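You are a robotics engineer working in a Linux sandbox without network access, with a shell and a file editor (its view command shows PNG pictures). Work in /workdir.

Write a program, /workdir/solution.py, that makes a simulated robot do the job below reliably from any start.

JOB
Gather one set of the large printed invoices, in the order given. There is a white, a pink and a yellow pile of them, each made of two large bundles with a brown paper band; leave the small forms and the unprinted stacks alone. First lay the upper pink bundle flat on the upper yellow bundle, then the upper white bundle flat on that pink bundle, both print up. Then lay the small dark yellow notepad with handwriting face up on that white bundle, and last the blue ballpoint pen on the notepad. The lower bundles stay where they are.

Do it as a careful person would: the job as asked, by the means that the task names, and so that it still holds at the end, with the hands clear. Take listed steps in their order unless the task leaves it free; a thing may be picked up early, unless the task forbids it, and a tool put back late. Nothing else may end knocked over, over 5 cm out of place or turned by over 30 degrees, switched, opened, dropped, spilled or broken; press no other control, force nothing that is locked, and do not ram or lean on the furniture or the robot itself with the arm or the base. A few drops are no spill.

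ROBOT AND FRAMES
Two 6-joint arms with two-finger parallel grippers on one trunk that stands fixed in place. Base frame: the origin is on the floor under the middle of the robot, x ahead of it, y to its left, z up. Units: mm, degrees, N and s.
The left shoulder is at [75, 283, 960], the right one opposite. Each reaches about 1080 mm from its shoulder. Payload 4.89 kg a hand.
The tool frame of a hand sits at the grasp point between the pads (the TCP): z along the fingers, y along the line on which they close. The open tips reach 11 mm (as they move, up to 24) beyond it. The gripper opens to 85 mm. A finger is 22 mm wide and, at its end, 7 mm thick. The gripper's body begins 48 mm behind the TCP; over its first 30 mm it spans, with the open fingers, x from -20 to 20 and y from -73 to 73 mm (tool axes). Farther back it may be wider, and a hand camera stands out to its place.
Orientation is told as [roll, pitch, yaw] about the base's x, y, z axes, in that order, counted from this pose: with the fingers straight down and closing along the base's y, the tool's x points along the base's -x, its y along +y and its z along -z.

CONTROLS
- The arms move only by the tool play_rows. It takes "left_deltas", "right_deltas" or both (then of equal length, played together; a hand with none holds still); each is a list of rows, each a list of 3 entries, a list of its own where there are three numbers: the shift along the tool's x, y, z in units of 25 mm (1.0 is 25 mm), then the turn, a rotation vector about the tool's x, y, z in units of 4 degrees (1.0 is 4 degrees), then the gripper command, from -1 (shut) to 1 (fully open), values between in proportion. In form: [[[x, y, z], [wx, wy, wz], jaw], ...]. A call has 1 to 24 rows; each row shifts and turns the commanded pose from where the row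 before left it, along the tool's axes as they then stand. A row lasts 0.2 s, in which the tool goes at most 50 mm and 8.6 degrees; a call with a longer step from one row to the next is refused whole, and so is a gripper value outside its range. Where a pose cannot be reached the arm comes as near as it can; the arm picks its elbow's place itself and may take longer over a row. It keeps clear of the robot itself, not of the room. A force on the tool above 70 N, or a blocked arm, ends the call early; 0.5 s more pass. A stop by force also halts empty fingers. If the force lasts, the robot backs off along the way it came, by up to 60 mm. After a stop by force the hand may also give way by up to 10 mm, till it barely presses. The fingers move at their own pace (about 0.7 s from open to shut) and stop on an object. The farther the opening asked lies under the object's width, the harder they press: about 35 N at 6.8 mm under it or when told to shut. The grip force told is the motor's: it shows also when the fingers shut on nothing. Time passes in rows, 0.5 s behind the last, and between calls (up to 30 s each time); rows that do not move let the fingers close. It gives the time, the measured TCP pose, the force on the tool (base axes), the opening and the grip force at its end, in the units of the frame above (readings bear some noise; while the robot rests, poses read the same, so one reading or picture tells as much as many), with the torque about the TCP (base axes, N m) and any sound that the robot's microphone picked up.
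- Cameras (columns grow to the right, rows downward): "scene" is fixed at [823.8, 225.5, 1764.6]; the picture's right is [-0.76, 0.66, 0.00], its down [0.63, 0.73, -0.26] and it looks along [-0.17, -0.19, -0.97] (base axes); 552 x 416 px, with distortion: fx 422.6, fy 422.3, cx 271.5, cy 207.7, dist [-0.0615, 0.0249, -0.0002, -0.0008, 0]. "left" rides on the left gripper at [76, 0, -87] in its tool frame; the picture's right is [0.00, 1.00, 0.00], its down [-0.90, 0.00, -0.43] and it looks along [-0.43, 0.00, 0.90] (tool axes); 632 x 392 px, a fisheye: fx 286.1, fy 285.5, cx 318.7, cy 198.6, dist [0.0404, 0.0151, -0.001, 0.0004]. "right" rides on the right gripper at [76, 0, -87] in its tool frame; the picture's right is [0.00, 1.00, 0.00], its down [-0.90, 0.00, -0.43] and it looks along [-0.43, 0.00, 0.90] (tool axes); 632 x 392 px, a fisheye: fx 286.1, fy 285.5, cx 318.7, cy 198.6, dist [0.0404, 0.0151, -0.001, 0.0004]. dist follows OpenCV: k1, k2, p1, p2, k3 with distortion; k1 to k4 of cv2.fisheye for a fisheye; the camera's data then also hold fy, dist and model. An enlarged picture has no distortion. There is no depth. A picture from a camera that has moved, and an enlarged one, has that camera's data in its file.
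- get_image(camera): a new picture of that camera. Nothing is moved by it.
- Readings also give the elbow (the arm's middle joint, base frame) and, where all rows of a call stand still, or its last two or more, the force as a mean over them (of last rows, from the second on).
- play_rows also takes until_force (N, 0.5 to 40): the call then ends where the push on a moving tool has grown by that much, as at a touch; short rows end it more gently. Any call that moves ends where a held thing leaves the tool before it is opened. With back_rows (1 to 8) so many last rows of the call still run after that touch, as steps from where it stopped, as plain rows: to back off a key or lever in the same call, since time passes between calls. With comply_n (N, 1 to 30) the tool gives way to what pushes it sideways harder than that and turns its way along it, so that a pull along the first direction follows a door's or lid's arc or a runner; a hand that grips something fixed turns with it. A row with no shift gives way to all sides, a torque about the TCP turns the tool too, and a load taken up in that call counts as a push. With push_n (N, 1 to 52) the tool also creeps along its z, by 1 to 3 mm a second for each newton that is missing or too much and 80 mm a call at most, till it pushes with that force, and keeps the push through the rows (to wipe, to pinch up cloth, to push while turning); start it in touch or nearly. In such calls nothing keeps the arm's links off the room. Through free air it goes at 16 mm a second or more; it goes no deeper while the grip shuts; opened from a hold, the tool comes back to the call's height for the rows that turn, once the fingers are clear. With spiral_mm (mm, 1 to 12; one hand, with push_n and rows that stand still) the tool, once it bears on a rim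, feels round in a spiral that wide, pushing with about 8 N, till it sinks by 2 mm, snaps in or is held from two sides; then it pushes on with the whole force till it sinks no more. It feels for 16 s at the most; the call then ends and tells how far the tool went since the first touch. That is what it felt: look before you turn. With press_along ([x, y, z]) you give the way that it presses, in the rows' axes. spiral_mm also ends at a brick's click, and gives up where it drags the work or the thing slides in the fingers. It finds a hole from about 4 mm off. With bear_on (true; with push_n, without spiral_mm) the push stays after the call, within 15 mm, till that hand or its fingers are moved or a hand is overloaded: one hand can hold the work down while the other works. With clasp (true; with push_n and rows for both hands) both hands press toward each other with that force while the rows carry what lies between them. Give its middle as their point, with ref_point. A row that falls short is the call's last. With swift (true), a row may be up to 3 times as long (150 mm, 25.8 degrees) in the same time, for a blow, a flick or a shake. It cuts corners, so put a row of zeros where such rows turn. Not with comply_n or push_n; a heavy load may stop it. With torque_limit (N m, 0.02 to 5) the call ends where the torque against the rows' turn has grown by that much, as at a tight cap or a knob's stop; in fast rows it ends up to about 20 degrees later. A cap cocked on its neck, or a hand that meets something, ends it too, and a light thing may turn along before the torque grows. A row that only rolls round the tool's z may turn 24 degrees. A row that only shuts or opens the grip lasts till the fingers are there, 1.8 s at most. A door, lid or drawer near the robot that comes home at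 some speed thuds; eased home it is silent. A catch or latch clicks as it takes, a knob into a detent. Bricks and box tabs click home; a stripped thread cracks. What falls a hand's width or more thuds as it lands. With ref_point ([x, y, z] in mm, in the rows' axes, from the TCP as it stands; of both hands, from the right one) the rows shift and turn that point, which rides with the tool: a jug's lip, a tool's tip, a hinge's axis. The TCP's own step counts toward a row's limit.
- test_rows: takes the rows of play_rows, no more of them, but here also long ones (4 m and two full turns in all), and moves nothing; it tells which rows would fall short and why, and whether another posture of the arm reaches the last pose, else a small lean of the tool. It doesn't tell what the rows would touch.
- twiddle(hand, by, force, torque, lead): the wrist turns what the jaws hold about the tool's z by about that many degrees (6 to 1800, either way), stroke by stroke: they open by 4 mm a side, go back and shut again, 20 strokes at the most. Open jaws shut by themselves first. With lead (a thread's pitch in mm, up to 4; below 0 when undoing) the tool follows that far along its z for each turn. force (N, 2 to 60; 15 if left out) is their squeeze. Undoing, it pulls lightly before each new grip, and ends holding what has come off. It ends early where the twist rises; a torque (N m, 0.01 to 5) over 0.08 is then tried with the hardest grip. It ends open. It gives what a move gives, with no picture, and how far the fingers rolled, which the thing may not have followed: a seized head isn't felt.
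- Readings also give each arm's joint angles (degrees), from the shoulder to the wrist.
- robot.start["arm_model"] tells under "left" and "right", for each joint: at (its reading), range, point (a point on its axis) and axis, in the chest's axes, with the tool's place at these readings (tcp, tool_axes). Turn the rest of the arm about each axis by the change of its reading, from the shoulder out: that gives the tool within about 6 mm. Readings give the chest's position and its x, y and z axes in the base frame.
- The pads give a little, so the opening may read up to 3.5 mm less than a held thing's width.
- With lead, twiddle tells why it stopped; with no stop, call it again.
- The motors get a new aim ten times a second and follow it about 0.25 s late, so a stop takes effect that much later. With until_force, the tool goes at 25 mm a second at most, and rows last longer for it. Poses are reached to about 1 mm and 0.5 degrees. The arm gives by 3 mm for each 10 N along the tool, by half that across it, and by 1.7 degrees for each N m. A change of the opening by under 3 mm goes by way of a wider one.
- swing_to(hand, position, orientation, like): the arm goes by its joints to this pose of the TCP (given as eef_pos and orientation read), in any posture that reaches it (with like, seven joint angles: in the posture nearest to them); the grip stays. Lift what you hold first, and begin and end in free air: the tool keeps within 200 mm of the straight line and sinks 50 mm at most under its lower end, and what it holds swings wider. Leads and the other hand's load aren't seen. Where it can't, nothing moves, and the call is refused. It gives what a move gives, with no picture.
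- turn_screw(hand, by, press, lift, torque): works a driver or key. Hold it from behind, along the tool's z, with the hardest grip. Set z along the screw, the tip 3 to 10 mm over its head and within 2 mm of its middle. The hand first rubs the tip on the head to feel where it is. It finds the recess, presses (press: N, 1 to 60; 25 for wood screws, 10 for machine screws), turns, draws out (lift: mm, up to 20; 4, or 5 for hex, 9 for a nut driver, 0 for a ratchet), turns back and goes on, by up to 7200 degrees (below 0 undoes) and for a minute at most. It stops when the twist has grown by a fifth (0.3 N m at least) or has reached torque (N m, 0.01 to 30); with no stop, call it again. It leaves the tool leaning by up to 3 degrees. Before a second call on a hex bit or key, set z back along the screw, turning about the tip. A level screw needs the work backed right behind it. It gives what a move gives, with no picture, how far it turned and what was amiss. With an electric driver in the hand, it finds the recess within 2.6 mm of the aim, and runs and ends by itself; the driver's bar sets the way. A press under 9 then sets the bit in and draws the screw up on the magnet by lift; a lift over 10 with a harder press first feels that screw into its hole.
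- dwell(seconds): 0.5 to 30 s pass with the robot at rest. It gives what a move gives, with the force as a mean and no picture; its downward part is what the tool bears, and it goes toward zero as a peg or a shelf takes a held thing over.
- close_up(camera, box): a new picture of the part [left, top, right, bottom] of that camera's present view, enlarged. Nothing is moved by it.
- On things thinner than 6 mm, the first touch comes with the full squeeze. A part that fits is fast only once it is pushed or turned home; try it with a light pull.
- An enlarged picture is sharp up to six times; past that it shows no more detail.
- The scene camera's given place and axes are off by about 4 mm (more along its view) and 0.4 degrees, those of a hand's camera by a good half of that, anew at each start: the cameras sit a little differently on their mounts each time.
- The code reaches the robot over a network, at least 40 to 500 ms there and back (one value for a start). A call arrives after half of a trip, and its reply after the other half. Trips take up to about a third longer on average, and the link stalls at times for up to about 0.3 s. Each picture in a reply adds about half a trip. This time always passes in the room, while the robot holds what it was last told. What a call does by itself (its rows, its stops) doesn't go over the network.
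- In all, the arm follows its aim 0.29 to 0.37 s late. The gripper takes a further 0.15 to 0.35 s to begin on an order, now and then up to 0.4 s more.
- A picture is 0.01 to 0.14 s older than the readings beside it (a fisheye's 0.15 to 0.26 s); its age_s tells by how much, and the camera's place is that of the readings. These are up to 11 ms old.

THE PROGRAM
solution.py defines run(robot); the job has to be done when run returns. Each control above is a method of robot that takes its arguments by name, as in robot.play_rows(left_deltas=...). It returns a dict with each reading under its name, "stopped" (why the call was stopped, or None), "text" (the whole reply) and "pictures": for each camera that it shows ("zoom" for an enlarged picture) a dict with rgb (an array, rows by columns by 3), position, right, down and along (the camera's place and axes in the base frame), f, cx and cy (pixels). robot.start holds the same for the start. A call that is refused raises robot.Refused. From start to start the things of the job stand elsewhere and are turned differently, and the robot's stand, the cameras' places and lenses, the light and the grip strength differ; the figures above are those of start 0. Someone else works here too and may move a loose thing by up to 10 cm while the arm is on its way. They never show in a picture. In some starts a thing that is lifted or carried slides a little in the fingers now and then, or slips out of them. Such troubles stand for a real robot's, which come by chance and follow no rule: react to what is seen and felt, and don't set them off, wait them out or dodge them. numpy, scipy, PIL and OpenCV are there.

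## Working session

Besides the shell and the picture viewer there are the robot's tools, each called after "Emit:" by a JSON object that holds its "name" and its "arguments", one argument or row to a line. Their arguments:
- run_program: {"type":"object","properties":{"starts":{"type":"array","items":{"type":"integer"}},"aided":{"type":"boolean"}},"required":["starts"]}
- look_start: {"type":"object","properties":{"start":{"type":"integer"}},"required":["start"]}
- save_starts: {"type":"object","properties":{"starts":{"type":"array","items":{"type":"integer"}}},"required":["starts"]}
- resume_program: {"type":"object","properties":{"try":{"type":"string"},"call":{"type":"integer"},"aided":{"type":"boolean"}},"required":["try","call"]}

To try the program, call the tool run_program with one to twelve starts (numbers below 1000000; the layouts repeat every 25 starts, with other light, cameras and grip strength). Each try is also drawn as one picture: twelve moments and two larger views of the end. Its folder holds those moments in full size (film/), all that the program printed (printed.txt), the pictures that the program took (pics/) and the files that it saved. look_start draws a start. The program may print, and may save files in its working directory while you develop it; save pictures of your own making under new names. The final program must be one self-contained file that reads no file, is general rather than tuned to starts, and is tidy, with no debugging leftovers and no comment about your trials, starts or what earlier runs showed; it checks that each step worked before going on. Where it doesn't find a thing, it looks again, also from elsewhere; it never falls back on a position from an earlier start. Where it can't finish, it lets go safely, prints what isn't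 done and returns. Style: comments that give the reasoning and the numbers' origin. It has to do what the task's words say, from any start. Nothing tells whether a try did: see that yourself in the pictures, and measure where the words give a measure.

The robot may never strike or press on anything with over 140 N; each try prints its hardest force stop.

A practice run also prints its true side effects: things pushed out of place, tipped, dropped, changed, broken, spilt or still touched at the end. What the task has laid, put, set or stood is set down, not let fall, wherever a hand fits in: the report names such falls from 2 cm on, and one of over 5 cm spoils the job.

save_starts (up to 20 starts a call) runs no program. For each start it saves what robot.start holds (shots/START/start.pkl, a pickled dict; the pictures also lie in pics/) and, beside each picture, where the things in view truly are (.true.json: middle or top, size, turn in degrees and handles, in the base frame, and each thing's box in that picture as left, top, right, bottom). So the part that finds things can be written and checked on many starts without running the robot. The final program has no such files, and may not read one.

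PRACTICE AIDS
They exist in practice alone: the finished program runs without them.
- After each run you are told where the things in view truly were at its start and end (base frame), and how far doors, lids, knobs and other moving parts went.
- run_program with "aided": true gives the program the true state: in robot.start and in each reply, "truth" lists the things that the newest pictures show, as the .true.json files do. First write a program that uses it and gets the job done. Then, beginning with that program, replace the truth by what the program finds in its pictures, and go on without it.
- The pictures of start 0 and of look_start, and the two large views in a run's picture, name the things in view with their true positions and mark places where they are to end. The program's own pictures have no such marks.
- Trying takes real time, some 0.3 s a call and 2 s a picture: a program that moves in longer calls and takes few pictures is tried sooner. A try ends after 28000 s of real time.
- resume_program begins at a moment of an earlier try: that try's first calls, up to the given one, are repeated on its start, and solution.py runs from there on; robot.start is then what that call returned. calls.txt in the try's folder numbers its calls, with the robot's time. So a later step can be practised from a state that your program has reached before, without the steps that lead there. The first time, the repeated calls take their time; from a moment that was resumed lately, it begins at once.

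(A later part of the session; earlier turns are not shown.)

```bash
cd /workdir && cat dev/a_job.py
```

```text
# ---------------------------------------------------------------- the job

ATTEMPTS = 10
PEN_MOVES = 7               # nudges and tows in one attempt; a nudge gains about 10 mm
# Joint angles from the second on. For a level hand the wrist is flipped, to stay above the table.
LEVEL_POSTURE = [10, 0, 110, 90, -90, -90]
DOWN_POSTURE = [10, 0, 90, 100, 90, 0]
SET_STAND_OFF = 34.0        # TCP before a pile's edge at setting down: 24 mm of finger and 10 to spare


@dataclass(frozen=True)
class Handling:
    """How a flat thing is looked at and slid."""
    view: float         # camera distance at which it fills the part of the picture above the fingers
    push: float         # fingertip push that drags it but not what lies under it
    spread: float       # opening for sliding: wide enough to steer it, narrow enough to stay on it
    press_at: float     # how far behind its middle to press, so that it cannot tip over the edge
    jut: float          # how far it is slid out; its middle stays well behind the edge


def handling(kind):
    if kind.banded:
        return Handling(view=450, push=12, spread=85, press_at=0, jut=78)
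    return Handling(view=330, push=6, spread=50, press_at=15, jut=40)


@dataclass(frozen=True)
class Approach:
    """How the level hand comes up to the edge over which a thing juts out."""
    stand_off: float    # TCP before that edge at the pinch, to keep the lower finger off what is below
    opening: float      # opening on the way in
    dips: tuple         # nose-down angles on the way in; they keep the wrist off the robot's stand
    lift: float         # how far the thing is lifted at least
    headroom: float     # carrying height over the place where it goes


# The piles lie at the table's edge, so the hand stays in front of them and can carry low.
AT_A_PILE = Approach(stand_off=44, opening=50, dips=(36, 20), lift=14, headroom=14)
# Farther back the whole hand, some 50 mm in radius, must pass over them.
BEHIND_THE_PILES = Approach(stand_off=37, opening=24, dips=(0, 0), lift=25, headroom=65)


class Job:
    def __init__(self, robot):
        self.robot = robot
        readings = dict(robot.start)
        self.arms = [Arm(robot, readings, hand) for hand in ("left", "right")]
        self.guide, self.carrier = self.arms
        self.picture = None     # the newest picture from a hand
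        self.rolls = [0, 60, -60]       # of the hand for looking; glare and what hides a thing change with them
        self.places = {}        # where each thing was last seen, felt or put
        self.piles = {}         # each pile as it stood at first
        self.left_behind = []   # lower bundles that have come to light; they look like the upper ones
        self.supports = []      # the flat things that others can lie on, with their heights
        self.tried_grips = []   # where the pen has been gripped so far
        self.kept_off = None    # the arm that last tried for the pen and did not get down to it
        self.set_down = None    # the thing last set down; one that only fell into its place is laid again

    # ------------------------------------------------------------ moving about

    def parking_pose(self, arm, level):
        """The guide waits straight ahead of its shoulder, whose housing is then least in the way of
        a level hand. The other arm waits turned outward, clear of all the guide's views."""
        azimuth = 0.0 if arm is self.guide else 40.0 * arm.sign
        position = arm.base + turn("z", azimuth) @ np.array([500.0, -60.0 * arm.sign, 150.0])
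        return position, arm.lying_level(azimuth, 45) if level else pointing_down(azimuth)

    def park(self, arm):
        arm.travel(*self.parking_pose(arm, arm.is_level))

    def set_posture(self, arm, level):
        self.park(arm)
        if arm.is_level != level:
            like = [arm.read("joint angles")[0]] + (LEVEL_POSTURE if level else DOWN_POSTURE)
            arm.swing(*self.parking_pose(arm, level), like)
            arm.is_level = level

    def make_guide(self, arm):
        if arm is not self.guide:
            self.set_posture(arm, level=False)
            self.guide, self.carrier = self.carrier, self.guide
            self.park(self.carrier)

    def check_hold(self, arm, kind):
        """The pads give by up to 3.5 mm."""
        if not kind.thickness - 3.5 < arm.read("grip_width") < kind.thickness + 4:
            raise Trouble(f"the {kind.name} is not in the hand")

    def pinch(self, arm, kind):
        self.set_down = None
        arm.set_jaws(0.0)
        self.check_hold(arm, kind)

    def withdraw(self):
        """After a mishap: set down what a hand still holds, let go and get clear."""
        for arm in self.arms:
            try:
                if arm.opening == 0:
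                    if arm.read("grip_width") > 2:
                        arm.feel(arm.aim - UP * 130, 5.0)
                    arm.set_jaws(30.0)
                if arm.is_level and arm.aim[2] < TRAVEL_HEIGHT - 20:
                    azimuth = bearing(arm.aim_axes[:, 2])
                    dipped = arm.lying_level(azimuth, AT_A_PILE.dips[0])
                    arm.move(arm.aim - heading(azimuth) * 55 + UP * 8, dipped, opening=50.0, speed=60)
            except Trouble as trouble:
                print(trouble)
            try:
                arm.move(flat(arm.aim) + UP * max(arm.aim[2], TRAVEL_HEIGHT), speed=100)
                self.park(arm)
            except Trouble as trouble:
                print(trouble)

    # ------------------------------------------------------------ looking

    def snap(self, camera):
        return Picture(order(self.robot, "get_image", camera=camera)["pictures"][camera], camera != "scene")

    def look(self, point, distance, roll=0.0):
        """Picture a point with the guide's camera, from as nearly above as the arm's reach allows.
        The point is put 10 degrees off the tool's axis, midway between the fingers and the
        picture's upper edge."""
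        arm = self.guide
        for tilt in range(0, 60, 5):
            axes = pointing_down(arm.toward(point), tilt) @ turn("z", roll)
            position = point - axes @ (turn("y", -10) @ UP * distance + CAMERA_ON_HAND)
            if arm.reaches(position, axes):
                arm.travel(position, axes, min(TRAVEL_HEIGHT, position[2]), opening=85.0)
                self.picture = self.snap(arm.hand)
                return self.picture
        raise Trouble(f"the {arm.hand} hand cannot look at {np.round(point)}")

    def spot(self, picture, kind, centre, radius):
        """The thing near a point in one picture, or None."""
        if kind is PEN:
            pen = find_pen(picture, flat(centre) + UP * self.pen_height(centre), radius)
            return pen and replace(pen, top=picture.at_height(pen.top, self.pen_height(pen.top)))
        for slab in find_slabs(picture, kind, centre, radius):
            if not any(norm(flat(slab.top - lower.top)) < 20 and slab.top[2] < lower.top[2] + 7
                       for lower in self.left_behind):
                return slab
        return None

    def places_to_look(self, kind):
        """Points to look at, each with a roll of the hand: where the thing was last, where the scene
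        camera sees it, then all over the desk."""
        last = self.places.get(kind)
        if last:
            yield from ((last.top, roll) for roll in self.rolls)
        self.park(self.guide)
        scene = self.snap("scene")
        sure = self.spot(scene, kind, WORK_MIDDLE, 600)
        if sure:
            yield from ((sure.top, roll) for roll in self.rolls)
        elif kind is not PEN:
            yield from ((slab.top, 0) for _, slab in likely_slabs(scene, kind, WORK_MIDDLE, 600)[:2])
        for roll in (0, 70):
            for y in (130, -130, 390, -390):
                for x in (130, -100):
                    yield WORK_MIDDLE + np.array([x, y, 0]), roll

    def locate(self, kind):
        """Find the thing with the guide's camera, and look again until it is where the look was aimed."""
        distance = handling(kind).view
        for point, roll in self.places_to_look(kind):
            try:
                found = self.spot(self.look(point, distance, roll), kind, point, 190)
                for _ in range(3):
                    if found and norm(found.top - point) > 20:
                        point = found.top
                        found = self.spot(self.look(point, distance, roll), kind, point, 130)
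            except Trouble as trouble:
                print(trouble)
                continue
            if found:
                self.places[kind] = found
                return found
        raise Trouble(f"the {kind.name} is nowhere to be seen")

    def survey(self):
        """Find the three piles and share out the work between the arms."""
        first_picture = Picture(self.robot.start["pictures"]["scene"], False)
        for arm in self.arms:
            self.park(arm)
        for kind in (WHITE, YELLOW, PINK):
            self.places[kind] = self.piles[kind] = (self.spot(first_picture, kind, WORK_MIDDLE, 600)
                                                    or self.locate(kind))
        # A level hand cannot work close to its own shoulder, so the farther arm carries.
        self.make_guide(self.arms[int(self.piles[WHITE].top[1] + self.piles[YELLOW].top[1] < 0)])
        self.set_posture(self.carrier, level=True)
        for kind in (WHITE, PINK, YELLOW):
            # The scene camera is good to 20 mm. Beyond that, the upper bundle has been moved since
            # and no longer tells where its pile is.
            if norm(flat(self.locate(kind).top - self.piles[kind].top)) < 30:
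                self.piles[kind] = self.places[kind]
            else:
                self.piles[kind] = self.piles[kind].at_height(self.places[kind].top[2])
        self.supports = [self.places[YELLOW]]

    # ------------------------------------------------------------ bundles and notepad

    def slide(self, kind, slab, goal, seen_twice=False):
        """Drag the thing toward the goal with two fingertips. Returns it as it is then seen to lie."""
        arm, way = self.guide, handling(kind)
        start = slab.top + slab.axis * way.press_at
        end = flat(goal.top) + UP * start[2] + goal.axis * way.press_at
        end += (end - start) * 2 / max(norm(end - start), 10)       # the arm's give costs 2 mm
        for tilt in range(0, 50, 5):
            axes = pointing_down(arm.toward(start), tilt)
            # A tilted finger, 22 mm wide, touches with a corner.
            offset = UP * 11 * np.sin(np.radians(tilt)) - axes[:, 2] * tip_reach(way.spread)
            if all(arm.reaches(point + offset + UP * up, axes) for point in (start, end) for up in (0, 170)):
                break
        arm.travel(start + offset + UP * 32, axes, opening=way.spread, exact=True)
        if not arm.feel(start + offset - UP * 24, 3.0, speed=25):
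            raise Trouble(f"the fingers did not meet the {kind.name}")
        height = (arm.position - offset)[2]
        # If it has been moved since the look, the planned stroke might drag it over the edge.
        if not seen_twice and has_moved(self.picture, self.snap(arm.hand), slab.at_height(height)):
            arm.move(arm.aim + UP * 25, speed=100)
            seen = self.locate(kind)
            return seen if norm(flat(seen.top - slab.top)) > 10 else self.slide(kind, seen, goal, seen_twice=True)
        arm.aim = flat(start + offset) + UP * arm.position[2]
        twist = turn("z", wrap(goal.yaw - slab.yaw, 180))
        arm.rub(flat(end + twist @ offset) + UP * arm.aim[2], twist @ axes, way.push)
        self.places[kind] = goal.at_height(height)
        arm.move(arm.aim + UP * 25, speed=100)
        # The felt height is better than the seen one, and in a slanted view it betters the place too.
        slab = self.locate(kind)
        if abs(slab.top[2] - height) < 12:
            self.places[kind] = replace(slab, top=self.picture.at_height(slab.top, height))
        return self.places[kind]

    def support_of(self, kind, slab):
        """What the thing lies on, over whose front edge it can be made to jut out, and the approach."""
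        pile = min(self.piles.values(), key=lambda pile: norm(flat(pile.top - slab.top)))
        # A thing that has slipped from the hand may lie across the gap between two piles.
        if replace(pile, width=pile.width + 80).covers(slab.top):
            return pile, AT_A_PILE
        if kind is NOTEPAD:
            for stack in find_slabs(self.picture, BLANK_STACK, slab.top - UP * kind.thickness, 190, 0):
                if stack.covers(slab.top):
                    return stack, BEHIND_THE_PILES
        raise Trouble(f"the {kind.name} lies where no finger can get under it")

    def slide_out(self, kind, slab):
        """Make the thing jut out toward the robot. Returns it, how far it juts out, and the approach."""
        way, (support, _) = handling(kind), self.support_of(kind, slab)
        for _ in range(4):
            # Square to the edge, and within the support's width.
            play = (support.width - kind.width) / 2 + 5
            aside = np.clip((slab.top - support.top) @ support.side, -play, play)
            top = support.front + support.side * aside + support.axis * (kind.depth / 2 - way.jut)
            slab = self.slide(kind, slab, replace(slab, top=top, yaw=support.yaw))
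            support, approach = self.support_of(kind, slab)
            jut = (support.front - slab.front) @ support.axis
            if abs(jut - way.jut) < 0.12 * way.jut and abs(wrap(slab.yaw - support.yaw, 180)) < 4:
                lower = support.at_height(slab.top[2] - kind.thickness)
                if not any(other.covers(lower.top) for other in self.supports):
                    self.supports.append(lower)
                    self.left_behind += [lower] * kind.banded
                return slab, jut, approach
        raise Trouble(f"the {kind.name} does not slide out")

    def way_in(self, grip, yaw, slant, depth, dips):
        """Three poses of the level hand, from clear of an edge to a grip that deep behind it."""
        arm, azimuth = self.carrier, yaw + slant
        back = heading(azimuth) / np.cos(np.radians(slant))
        # The tips reach 24 mm beyond the TCP. A dipped hand has drawn the lower one back already,
        # but must rise to keep the upper one off the paper.
        clear = grip - back * (depth + 24) + UP * 8 if dips[0] else grip - back * (depth + 40)
        return [(clear, arm.lying_level(azimuth, dips[0])),
                (grip - back * 8, arm.lying_level(azimuth, dips[1])), (grip, arm.lying_level(azimuth))]

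    def plan_carry(self, grip, release, yaws, depth, height, way):
        """The level hand's slant, its way in to the grip and its way out from the release. Coming
        in from the arm's own side keeps the wrist off its singular pose and off the robot's
        stand; a plan that would also work 6 mm nearer to the robot is preferred."""
        arm = self.carrier
        at = lambda pose, z: (flat(pose[0]) + UP * z, pose[1])
        for margins, slant in product(((6, 0), (0,)), -arm.sign * np.array([15, 25, 30, 20, 35, 0])):
            inward = self.way_in(grip, yaws[0], slant, depth, way.dips)
            outward = self.way_in(release, yaws[1], slant, depth, AT_A_PILE.dips)[::-1]
            path = [at(inward[0], TRAVEL_HEIGHT), *inward, at(inward[2], height),
                    at(outward[0], height), *outward, at(outward[2], TRAVEL_HEIGHT)]
            if all(arm.can_follow([(position - heading(0) * margin, axes) for position, axes in path])
                   for margin in margins):
                return slant, inward, outward
        raise Trouble("the level hand has no way to carry")

    def carry(self, kind, slab, jut, way, target):
        """Pinch the part that juts out, and set the thing down on the target, jutting out again."""
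        arm = self.carrier
        depth = jut - way.stand_off
        grip = slab.front + slab.axis * depth - UP * kind.thickness / 2
        release = target.front - target.axis * SET_STAND_OFF + UP * kind.thickness / 2
        height = max(grip[2] + way.lift, release[2] + way.headroom)
        self.park(self.guide)
        slant, inward, outward = self.plan_carry(grip, release, (slab.yaw, target.yaw), depth, height, way)

        arm.travel(*inward[0], opening=way.opening, exact=True)
        if arm.feel(inward[1][0], 6.0, inward[1][1], speed=25) or arm.feel(grip, 6.0, inward[2][1], speed=25):
            if norm(arm.position - grip) > 6:
                raise Trouble(f"something is in the way at the {kind.name}")
            arm.move(flat(arm.aim - slab.axis * 2) + UP * grip[2], inward[2][1], speed=25)
        self.pinch(arm, kind)
        try:
            arm.move(flat(grip) + UP * height, inward[2][1], speed=40, exact=True)
            arm.move(flat(release) + UP * height, outward[0][1], speed=100)
            arm.move(release + UP * 8, speed=40, exact=True)
            self.check_hold(arm, kind)
            if not arm.feel(release - UP * 14, 5.0, speed=12):
                raise Trouble(f"there is nothing under the {kind.name} to set it on")
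        finally:
            yaw = bearing(arm.axes[:, 2]) - slant
            top = arm.position + heading(yaw) * (kind.depth / 2 - depth) + UP * kind.thickness / 2
            self.places[kind] = replace(slab, top=top, yaw=yaw)
        self.set_down = kind
        arm.set_jaws(30.0)
        lift = UP * (arm.aim[2] - release[2])
        arm.follow([(position + lift, axes) for position, axes in outward[1:]], opening=50.0, speed=60)
        self.park(arm)

    def slide_home(self, kind, slab, target):
        """Square the thing on the target, and check that it lies directly on it."""
        for _ in range(4):
            if norm(flat(slab.top - target.top)) < 5 and abs(wrap(slab.yaw - target.yaw, 180)) < 2.5:
                break
            slab = self.slide(kind, slab, replace(slab, top=target.top, yaw=target.yaw))
        if norm(flat(slab.top - target.top)) > 15 or abs(slab.top[2] - kind.thickness - target.top[2]) > 8:
            raise Trouble(f"the {kind.name} does not lie flat and square")

    def lay_flat(self, kind, under):
        target = self.places[under]
        slab = self.locate(kind)
        if self.set_down is not kind or not target.covers(slab.top):
            self.carry(kind, *self.slide_out(kind, slab), target)
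            slab = self.locate(kind)
        self.slide_home(kind, slab, target)
        self.supports.append(self.places[kind])

    # ------------------------------------------------------------ the pen

    def pen_height(self, point):
        """Height of the axis of a pen that lies at the point."""
        table = np.mean([lower.top[2] for lower in self.left_behind]) - PINK.thickness
        return max([table] + [slab.top[2] for slab in self.supports if slab.covers(point)]) + PEN.thickness / 2

    def inspect_pen(self, notepad):
        """Look from three sides. That shows the room round the pen, and the errors of the camera's
        mount, which turn with the hand, largely cancel in the mean."""
        pen = self.locate(PEN)
        pictures, sightings = [self.picture], [pen]
        for roll in (-80, 80):
            pictures.append(self.look(pen.top, 250, roll))
            sightings.append(self.spot(self.picture, PEN, pen.top, 30))
        sightings = [seen for seen in sightings if seen and norm(seen.top - pen.top) < 10]
        pen = replace(pen, top=np.mean([seen.top for seen in sightings], axis=0),
                      yaw=pen.yaw + np.mean([wrap(seen.yaw - pen.yaw, 180) for seen in sightings]))
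        # The tips reach 24 mm beyond the TCP; they keep 25 mm over all that the pen may swing across.
        way = np.linspace(pen.top, notepad.top, 10)
        height = 49 + max(slab.top[2] for slab in self.supports if slab.covers(way, 120).any())
        return PenPlanner(self.guide, pen, Room(pictures, pen, self.supports), height, self.tried_grips)

    def nudge_pen(self, plan, position, axes, stroke):
        """Move the pen under the shut fingertips. It is 10 mm thick: a touch 5 mm early is
        something else, and 8 mm late the fingers have missed it."""
        arm = self.guide
        arm.travel(flat(position) + UP * plan.height, axes, plan.height, opening=4.0, exact=True)
        if arm.feel(position - UP * 10, 2.5, speed=25) and -8 < arm.position[2] - position[2] < 5:
            arm.aim = flat(position) + UP * arm.position[2]
            arm.rub(arm.aim + stroke, axes, 4.0)
        arm.move(flat(arm.aim) + UP * plan.height, speed=60)

    def take_pen(self, plan, grip):
        arm = self.guide
        self.tried_grips.append(grip.position)
        arm.travel(flat(grip.position) + UP * plan.height, grip.axes, plan.height, opening=PEN_OPENING, exact=True)
        arm.feel(grip.position - UP * 5, 3.0, speed=25)
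        if arm.position[2] > grip.position[2] + 5:
            raise Trouble("the fingers do not get down to the pen")
        self.kept_off = None
        # The lower finger of a leaning hand rises as it shuts by 5 mm; the hand follows it down.
        arm.aim = flat(grip.position) + UP * (arm.position[2] - 5 * abs(grip.axes[2, 1]))
        self.pinch(arm, PEN)

    def set_pen_down(self, position):
        arm = self.guide
        if not arm.feel(position - UP * 8, 2.5, speed=12):
            raise Trouble("there is nothing under the pen to set it on")
        arm.aim = arm.aim + UP      # eases the push, so that the opening fingers do not scrape
        arm.set_jaws(30.0)
        arm.move(arm.aim + UP * 60, speed=60)

    def tow_pen(self, plan, grip, stroke, lift):
        """Draw the pen along, and leave it where it gets to."""
        arm = self.guide
        self.take_pen(plan, grip)
        arm.move(arm.aim + UP * lift, speed=25)
        arm.feel(arm.aim + stroke, 3.0, speed=25)
        self.places[PEN] = replace(plan.pen, top=plan.pen.top + flat(arm.position - grip.position))
        self.set_pen_down(flat(arm.aim) + UP * grip.position[2])

    def carry_pen(self, plan, grip, route, release):
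        """Bring the pen to the notepad and set it down. It weighs too little to be felt, so the
        camera checks that it stays level: a hanging end would plough the stack away. At 9 degrees
        an end hangs 17 mm low at most, half the room that the slope leaves it."""
        arm, pen, (lift, *over, slope) = self.guide, plan.pen, route
        self.take_pen(plan, grip)
        gripped, position, axes = self.snap(arm.hand), arm.position, arm.axes
        tips = position + axes[:, 2] * tip_reach(PEN.width)
        try:
            for poses, speed in (([lift], 60), (over, 130)):
                arm.follow(poses, speed=speed)
                self.check_hold(arm, PEN)
                if abs(pen_tipping(gripped, self.snap(arm.hand), pen, tips, axes[:, 1])) >= 9:
                    raise Trouble("the pen has tipped in the fingers")
            arm.move(*slope, speed=130, exact=True)
            self.check_hold(arm, PEN)
            self.set_pen_down(release)
        finally:
            middle = arm.position + arm.axes @ axes.T @ (pen.top - position)
            self.places[PEN] = replace(pen, top=flat(middle) + UP * self.pen_height(middle))
        self.set_down = PEN

    def pen_is_laid(self, pen, notepad):
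        return notepad.covers(pen.top, -25) and notepad.covers([pen.front, 2 * pen.top - pen.front], 12).all()

    def lay_pen(self, _, under):
        notepad, pen = self.places[under], self.locate(PEN)
        if self.set_down is PEN and self.pen_is_laid(pen, notepad):
            return
        # The pen goes in one hand all the way. Take the arm whose longer reach is the shorter,
        # unless that one has just failed to get down to the pen.
        arm = min((arm for arm in self.arms if arm is not self.kept_off),
                  key=lambda arm: max(norm(flat(end.top - arm.base)) for end in (pen, notepad)))
        self.kept_off = arm
        self.make_guide(arm)
        # Work it out into the open until there is room for a firm grip; failing that, any grip must do.
        plan = self.inspect_pen(notepad)
        for _ in range(PEN_MOVES):
            if plan.firm_grips(SAFE_GAP):
                break
            tow = plan.tow(self.pen_height)
            nudge = (not tow or tow[0].gap < FAIR_GAP) and plan.nudge()
            if nudge:
                self.nudge_pen(plan, *nudge)
            elif tow:
                self.tow_pen(plan, *tow)
            else:
                break
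            plan = self.inspect_pen(notepad)
        self.carry_pen(plan, *plan.carry(notepad))
        if not self.pen_is_laid(self.locate(PEN), self.locate(under)):
            raise Trouble("the pen does not lie on the notepad")

    # ------------------------------------------------------------ all together

    def persist(self, action, *arguments):
        """Each step begins by looking, so after a mishap it can simply be begun again."""
        self.rolls.sort(key=abs)
        for _ in range(ATTEMPTS):
            try:
                return action(*arguments)
            except Trouble as trouble:
                print(trouble)
                self.withdraw()
                self.rolls.append(self.rolls.pop(0))        # in case the view was misleading
        raise Trouble(f"no success in {ATTEMPTS} attempts")


def run(robot):
    job = Job(robot)
    steps = [(job.lay_flat, PINK, YELLOW), (job.lay_flat, WHITE, PINK),
             (job.lay_flat, NOTEPAD, WHITE), (job.lay_pen, PEN, NOTEPAD)]
    try:
        job.persist(job.survey)
        while steps:
            job.persist(*steps[0])
            steps.pop(0)
        job.withdraw()
        print("The set is gathered.")
    except Trouble as trouble:
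        print(f"Stopped: {trouble}. Not done:",
              "; ".join(f"{kind.name} on {under.name}" for _, kind, under in steps))
```

```bash
cd /workdir && cat dev/a_pen.py && cat dev/z_log.py
```

```text
# ---------------------------------------------------------------- the pen and the room round it

PEN = Kind("pen", (), 137, 10, 10)      # its slab is the level plane through its axis
PEN_OPENING = 20.0          # leaves 5 mm a side, twice the hand camera's usual error


def pen_poses(picture, centre, yaws, radius, step):
    """For each yaw the best place for the pen, with how well it matches. From its middle, the
    pale blue barrel runs from -52 to 19 mm, a yellow ring to 41 and the deep blue end to 68.
    Each blue part must be bluer than the ground on both sides of it."""
    for yaw in yaws:
        points = plane(centre, yaw, radius + 70, radius + 20, step)
        rgb, seen = picture.sample(points)
        red, blue, _ = tints(rgb)
        blueness = np.maximum(blue - red + 0.1, 0) * seen
        score = np.minimum(box_mean(np.maximum(-blue, 0), step, 18, 8, 30) / 0.3, 1) ** 2
        for along, length, contrast in ((-35, 34, 0.3), (0, 34, 0.3), (55, 26, 1.0)):
            strips = [box_mean(blueness, step, length, 8, along, across) for across in (0, -12, 12)]
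            score *= np.maximum(strips[0] - np.maximum(strips[1], strips[2]), 0) / contrast
        best = np.unravel_index(score.argmax(), score.shape)
        yield score[best] ** (1 / 3), Slab(points[best], yaw, PEN.depth, PEN.width)


def find_pen(picture, centre, radius):
    """The pen within about the radius of a point at the height of its axis, or None."""
    _, pen = max(pen_poses(picture, centre, range(-180, 180, 5), radius, 2.5), key=lambda pair: pair[0])
    score, pen = max(pen_poses(picture, pen.top, pen.yaw + np.arange(-6, 6.1), 8, 0.7), key=lambda pair: pair[0])
    return pen if score > 0.3 else None


def bare_ground(picture, pen, points, step):
    """Which grid points show the pen or the smooth ground that is all of a piece with that round it."""
    rgb, seen = picture.sample(points)
    colours = ndimage.gaussian_filter(np.dstack(tints(rgb)), (1.2 / step, 1.2 / step, 0))
    on_pen = pen.covers(points, 6)
    beside = pen.covers(points, 16) & ~on_pen
    usual = np.median(colours[beside], axis=0)
    slope = np.linalg.norm(np.gradient(colours * [3, 3, 1], step, axis=(0, 1)), axis=(0, -1))
    alike = seen & (np.abs(colours - usual) < [0.08, 0.12, 0.9]).all(axis=-1) & (slope < 0.035)
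    labels, _ = ndimage.label(ndimage.binary_opening(alike, iterations=2))
    ground = np.isin(labels, labels[beside]) & (labels > 0)
    # The slope test eats some 2 mm off the ground along each edge; give that back.
    return ndimage.binary_dilation(ground, iterations=round(2 / step)) | on_pen


# The nearly shut hand in tool axes, from the middle of its fingertips, as level sections of 7 x 7
# points: (x of the middle, distance back, half size along x and y). The last is the camera.
HAND = np.array([[(middle + x * half_x, y * half_y, -back) for x, y in product(np.linspace(-1, 1, 7), repeat=2)]
                 for middle, back, half_x, half_y in
                 [(0, 0, 11, 17), (0, 19, 14, 22), (0, 37, 16, 22), (0, 50, 20, 41), (0, 62, 20, 49),
                  (0, 74, 20, 57), (0, 87, 20, 65), (0, 102, 38, 65), (76, 95, 25, 25)]])


class Room:
    """The free space round the pen. A point is free if some camera saw bare ground through it;
    all else counts as solid, up to the height of the tallest thing known."""
    STEP, HALF = 3.0, 360.0

    def __init__(self, pictures, pen, known):
        floor = pen.top[2] - PEN.thickness / 2
        centre = flat(pen.top) + UP * floor
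        columns = plane(centre, 0, self.HALF, self.HALF, self.STEP)
        levels = np.arange(0, 150, self.STEP)
        voxels = columns[:, :, None] + levels[:, None] * UP
        free = np.zeros(voxels.shape[:3], bool)
        for picture in pictures:
            ground = bare_ground(picture, pen, plane(centre, 0, self.HALF, self.HALF, 1.0), 1.0)
            cells = picture.at_height(voxels, floor) - centre + self.HALF
            free |= ndimage.map_coordinates(ground, [cells[..., 0], cells[..., 1]], order=0)
        tallest = max(slab.top[2] for slab in known) - floor + 5
        heights = np.minimum(np.cumprod(~free, axis=2).sum(axis=2) * self.STEP, tallest)
        for slab in sorted(known, key=lambda slab: slab.top[2]):
            heights[slab.covers(columns, 4)] = slab.top[2] - floor
        solid = levels + self.STEP / 2 < heights[..., None]
        self.origin = voxels[0, 0, 0]
        self.distance = (ndimage.distance_transform_edt(~solid, self.STEP)
                         - ndimage.distance_transform_edt(solid, self.STEP))

    def clearance(self, points):
        """How far points are from anything solid; below 0 inside it."""
        cells = np.moveaxis(points - self.origin, -1, 0) / self.STEP
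        return ndimage.map_coordinates(self.distance, cells, order=1, mode="nearest")

    def gaps(self, position, axes):
        """The clearance of each section of the hand."""
        return self.clearance(position + axes[:, 2] * tip_reach(PEN.width) + HAND @ axes.T).min(axis=1)

    def sweep(self, pen, stroke, lift=0.0):
        """The least clearance of the pen's axis through a stroke, once that is under way."""
        axis = plane(pen.top + UP * lift, pen.yaw, PEN.depth / 2, 0, 5.0)
        return self.clearance(axis + np.linspace(0.4, 1, 7)[:, None] * stroke).min()


def pen_grip(pen, along, tilt, lean):
    """TCP pose that pinches the pen that far from its middle, tilted along the pen and leaning
    round it, with the lowest corner of the fingertips (22 mm wide, 24 across both) on the ground."""
    rolled = Rotation.from_rotvec(pen.axis * lean, degrees=True).as_matrix()
    axes = rolled @ pointing_down(pen.yaw, tilt)
    rise = 11 * abs(axes[2, 0]) + 12 * abs(axes[2, 1]) - PEN.thickness / 2
    tips = pen.top + pen.axis * along + rolled[:, 2] * rise / rolled[2, 2]
    return tips - axes[:, 2] * tip_reach(PEN.width), axes


def pen_tipping(before, after, pen, tips, hinge):
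    """By what angle the pen has turned between two pictures from the hand that holds it. It can
    only turn about the hinge, the line between the fingertips. The right angle is the one at which
    its ring and its two ends lie along it as they did. The part in the fingers' shade is left out."""
    strip = plane(pen.top, pen.yaw, PEN.depth / 2 + 12, 4, 1.0) - tips
    lit = np.abs(strip[:, 0] @ pen.axis) > 18

    def parts(picture, angle):
        points = tips + strip @ Rotation.from_rotvec(hinge * angle, degrees=True).as_matrix().T
        rgb, _ = picture.sample(picture.position + (points - before.position) @ before.frame.T @ picture.frame)
        red, blue, _ = tints(cv2.blur(rgb, (3, 3))[lit])
        # Each limit lies just beyond the tint of any paper. The clip may glare, so the ring wins over it.
        ring_pale_deep = [(-blue - 0.8) / 0.3, (blue - red - 0.1) / 0.1, (blue - 0.3) / 0.3]
        return np.clip(np.maximum(ring_pale_deep, ring_pale_deep[0]), 0, 1).max(axis=2)

    first = parts(before, 0)
    return min(range(-60, 61, 3), key=lambda angle: ((parts(after, angle) - first) ** 2).sum() + 0.1 * abs(angle))


# ---------------------------------------------------------------- planning for the pen

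# Ways to pinch the pen, as (end, along, tilt, lean); see pen_grip. Beyond 40 mm from the middle a pad
# may pinch the conical tip and shoot the pen away; beyond a lean of 12 degrees the upper finger would
# no longer reach below the pen's widest part. Only a grip near the middle with the pads' ends nearly
# level is firm: from the others the pen's weight may twist it out of the pads' corners.
ALL_GRIPS = list(product((0, 180), range(-40, 41, 8), range(-40, 41, 5), (0, 6, -6, 12, -12)))
FIRM_GRIPS = [(end, along, tilt, lean) for end, along, tilt, lean in ALL_GRIPS
              if abs(along) <= 16 and abs(tilt) <= 20 and abs(along) / 16 + abs(tilt) / 20 + abs(lean) / 6 <= 1.5]
LEAST_GAP, FAIR_GAP, SAFE_GAP = 3.0, 5.0, 8.0       # round the hand; the camera may be 3 mm off


@dataclass
class Grip:
    """One such way, rated for a pen where it lies: its least clearance, and the TCP's pose."""
    cost: float
    gap: float
    position: np.ndarray
    axes: np.ndarray
    along: float
    tilt: float


@dataclass
class PenPlanner:
    """What an arm can do with the pen as it lies, coming down to it from the height."""
    arm: Arm
    pen: Slab
    room: Room
    height: float
    tried: list     # where it has been gripped before

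    def in_reach(self, position, axes):
        return self.arm.reaches(flat(position) + UP * self.height, axes)

    def grips(self, choices, shift=0.0):
        """The choices that are in reach with the pen so shifted, the one with the most room first.
        Each section of the hand costs 1 where it touches something, a tenth at 12 mm from it, and
        steeply more where it reaches into it. Where there is room anyway, an upright grip near the
        middle is preferred, and one that has not been tried."""
        grips = []
        for end, along, tilt, lean in choices:
            pen = replace(self.pen, top=self.pen.top + shift, yaw=self.pen.yaw + end)
            position, axes = pen_grip(pen, along, tilt, lean)
            if self.in_reach(position, axes):
                gaps = self.room.gaps(position, axes)
                cost = np.exp(-gaps / 5).sum() + 0.003 * abs(along) + 0.002 * abs(tilt) + 0.002 * lean ** 2
                cost += sum(np.exp(-norm(position - tried) / 12) for tried in self.tried) / 4
                grips.append(Grip(cost, gaps.min(), position, axes, along, tilt))
        return sorted(grips, key=lambda grip: grip.cost)

    def firm_grips(self, gap):
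        return [grip for grip in self.grips(FIRM_GRIPS) if grip.gap >= gap]

    def cost_after(self, shift, choices):
        """What the best of the choices would cost, the shift included."""
        grips = self.grips(choices, shift)
        return grips[0].cost + 0.002 * norm(shift) if grips else np.inf

    def stroke_gap(self, position, axes, stroke):
        """The least clearance of the hand through a stroke; none at all if that is out of reach."""
        if not (self.in_reach(position, axes) and self.in_reach(position + stroke, axes)):
            return -np.inf
        return min(self.room.gaps(point, axes).min() for point in np.linspace(position, position + stroke, 9))

    def press(self, stroke):
        """The pose with the most room for pressing on the pen through a stroke, or None. Turned
        across the pen, the hand is 40 mm wide, not 130, so it gets in close beside a wall. Leaning
        by over 25 degrees it has only a finger's edge on the pen, enough to roll it but not to drag it."""
        pen, presses = self.pen, []
        # Aside, the pen rolls half as far as the finger goes, and must end 4 mm within its half width of 11.
        aside = round(stroke @ pen.side)
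        crest = pen.top + UP * PEN.thickness + pen.side * (7 * np.sign(aside) - aside / 2)
        most = 35 if abs(stroke @ pen.axis) < 1 else 25
        for end, tilt, lean in product((90, -90), (-10, 0, 10), range(-most, most + 1, 5)):
            position, axes = pen_grip(replace(pen, top=crest, yaw=pen.yaw + end), 0, tilt, lean)
            gap = self.stroke_gap(position, axes, stroke)
            if gap > 0:
                presses.append((0.1 * (abs(lean) + abs(tilt)) - min(gap, 12), (position, axes)))
        return min(presses, key=lambda press: press[0])[1] if presses else None

    def nudge(self):
        """The pose for pressing and the stroke that lead toward the best grip of any sort, or None
        where no stroke promises a better one. Rolling the pen aside is sure, but a fingertip's width
        allows only 20 mm at a time. Dragging it lengthwise is the last resort."""
        pen, now, plans = self.pen, self.cost_after(0.0, ALL_GRIPS), []
        for along, aside in [*product((0,), range(-40, 41, 10)), *product((-120, -80, -40, 40, 80, 120), (-20, 0, 20))]:
            shift, stroke = (pen.axis * along + pen.side * way for way in (aside, np.clip(aside, -20, 20)))
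            press = self.room.sweep(pen, shift) >= 3 and self.press(stroke)     # it may graze a wall
            if press and (cost := self.cost_after(shift, ALL_GRIPS)) < now - 0.1:
                plans.append((cost + bool(along), (*press, stroke)))
        return min(plans, key=lambda plan: plan[0])[1] if plans else None

    def tow(self, lying_height):
        """A grip of any sort, with the stroke and lift that lead to where a firm grip has room; or None.
        The pen stays on its level or climbs onto a lower bundle. It may hang from such a grip, so the
        gripped end leads, and at a climb the rest follows in its track and slides up over the edge."""
        pen, now, goals = self.pen, self.cost_after(0.0, FIRM_GRIPS), []
        corners = [pen.top + pen.axis * end * (PEN.depth / 2 + 15) + pen.side * side * 15    # it keeps off any drop
                   for end, side in product((-1, 1), repeat=2)]
        for along, aside in product(range(-280, 281, 20), range(-30, 31, 10)):
            stroke = pen.axis * along + pen.side * aside
            rise = min(lying_height(corner + stroke) for corner in corners) - pen.top[2]
            climbs = 0 < rise < PINK.thickness + 4 and abs(aside) <= abs(along) / 5
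            if (abs(rise) < 1 or climbs) and self.room.sweep(pen, stroke, rise + 3) >= PEN.width / 2 + 2:
                # Rated higher up after a climb, or the bundle itself would seem to crowd the fingertips.
                goals.append((self.cost_after(stroke + UP * 2 * rise, FIRM_GRIPS), stroke, rise))
        goals = sorted((goal for goal in goals if goal[0] < now - 0.1), key=lambda goal: goal[0])
        grips = self.grips(ALL_GRIPS)
        grips = [grip for grip in grips[:100] if grip.cost < grips[0].cost + 0.4]
        # It goes 6 mm over the ground, or 20 where the hand, which widens upward, must pass a narrow place.
        for hover, (_, stroke, rise), grip in product((6, 20), goals[:30], grips):
            tips = grip.position + grip.axes[:, 2] * tip_reach(PEN.width)
            leads = (tips - pen.top) @ stroke > -norm(stroke)
            towing = grip.position + UP * (rise + hover - LEAST_GAP)
            if leads and self.stroke_gap(towing, grip.axes, stroke) > min(grip.gap, FAIR_GAP) - 1:
                return grip, stroke, rise + hover
        return None

    def release(self, grip, notepad):
        """The pose that lays a pen so held on the notepad's middle, as nearly lengthwise as the
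        arm reaches, or None."""
        for askew, lean, end in product((0, 10, -10, 20, -20, 30, -30, 40, -40), (0, 12, -12), (90, -90)):
            pen = replace(self.pen, top=notepad.top + UP * PEN.thickness / 2, yaw=notepad.yaw + end + askew)
            pose = pen_grip(pen, grip.along, grip.tilt, lean)
            if self.in_reach(*pose):
                return pose
        return None

    def carry(self, notepad):
        """The best grip from which the arm gets to the notepad, the way there, and where it lets go.
        The way leads up, over the flat piles to 250 mm beside the notepad, and from there down a slope.
        A pen that slips on it lands where it can be picked up, and does not fall far onto the stack."""
        arm, height = self.arm, self.height
        for grip in self.firm_grips(SAFE_GAP) + self.firm_grips(LEAST_GAP) + self.grips(ALL_GRIPS)[:200]:
            release = self.release(grip, notepad)
            if release:
                start, (position, axes) = (grip.position, grip.axes), release
                beside = position + notepad.side * np.clip((grip.position - position) @ notepad.side, -250, 250)
                route = arm.route(start, (flat(beside) + UP * height, axes), height) + [(position + UP * 10, axes)]
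                if arm.can_follow(arm.route((arm.aim, arm.aim_axes), start, height) + route):
                    return grip, route, position
        raise Trouble("the hand cannot reach both the pen and the notepad")


# ======== dev logging (not part of the final program)
import builtins, time as _time
np.set_printoptions(precision=1,suppress=True,linewidth=250)
_S={}
def _log(*a):
    with open('log.txt','a') as f: builtins.print('%.0f'%_S['rd']['clock'] if _S else '',*a,file=f)
def print(*a):
    _log('PRINT',*a); builtins.print(*a)
def _f(v):
    if isinstance(v,Slab): return 'S(%s %.1f)'%(v.top,v.yaw)
    if isinstance(v,Kind): return v.name
    if isinstance(v,PenPlanner): return _f(v.pen)+' h%.0f'%v.height
    if callable(v): return ''
    if isinstance(v,Grip): return 'G(c%.2f gap%.0f %s al%d tilt%d lean%.0f)'%(v.cost,v.gap,v.position,v.along,v.tilt,np.degrees(np.arcsin(v.axes[2,1])))
    if isinstance(v,Arm): return v.hand
    if isinstance(v,(tuple,list)): return '('+', '.join(_f(x) for x in v)+')'
    if isinstance(v,np.ndarray): return str(v) if v.ndim==1 else 'z%s'%(v[:,2].round(2).tolist())
    if isinstance(v,(float,np.floating)): return '%.1f'%v
    if isinstance(v,(Picture,Room,Approach)): return ''
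    return str(v)
def _wrap(cls,name,extra=None):
    fn=getattr(cls,name)
    def w(self,*a,**k):
        try: r=fn(self,*a,**k)
        except Trouble as e: _log(name,_f(a),'!!',e); raise
        _log(name,_f(a),'->',_f(r),extra(self) if extra else ''); return r
    setattr(cls,name,w)
_st=lambda A:'%s p%s F%s M%s w%.1f'%(A.hand,A.position,A.read('force'),A.read('moment').round(2).tolist(),A.read('grip_width'))
for _n in ('spot','slide','support_of','slide_out','plan_carry','carry','slide_home','inspect_pen','withdraw'): _wrap(Job,_n)
for _n in ('tow','nudge'): _wrap(PenPlanner,_n)
_wrap(Job,'check_hold',lambda J:' | '.join(_st(A) for A in J.arms if A.opening==0))
for _n in ('feel','set_jaws','rub'): _wrap(Arm,_n,_st)
_init=Job.__init__
def _i(self,robot): _init(self,robot); _S['rd']=self.arms[0].readings
Job.__init__=_i
_fe=fit_edges
def fit_edges(*a):
    r=_fe(*a); _log('    fit',a[1].name,'%.2f'%r[0],_f(r[1])); return r
_pl=Arm._play
def _p(self,poses,**o):
    r=_pl(self,poses,**o)
    if r and 'until_force' not in o: _log('STOPPED',r,_st(self),self.readings['text'][:300])
    return r
Arm._play=_p
_pp=PenPlanner.carry
def _ppg(self,*n):
    r=_pp(self,*n); _log('plan_pen',_f(r[0]),_f(r[1][-1])); return r
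PenPlanner.carry=_ppg
_hm=has_moved
def has_moved(*a):
    r=_hm(*a); _log('has_moved',r); return r
_pt=pen_tipping
def pen_tipping(*a):
    r=_pt(*a); _log('tipping',r); return r
```

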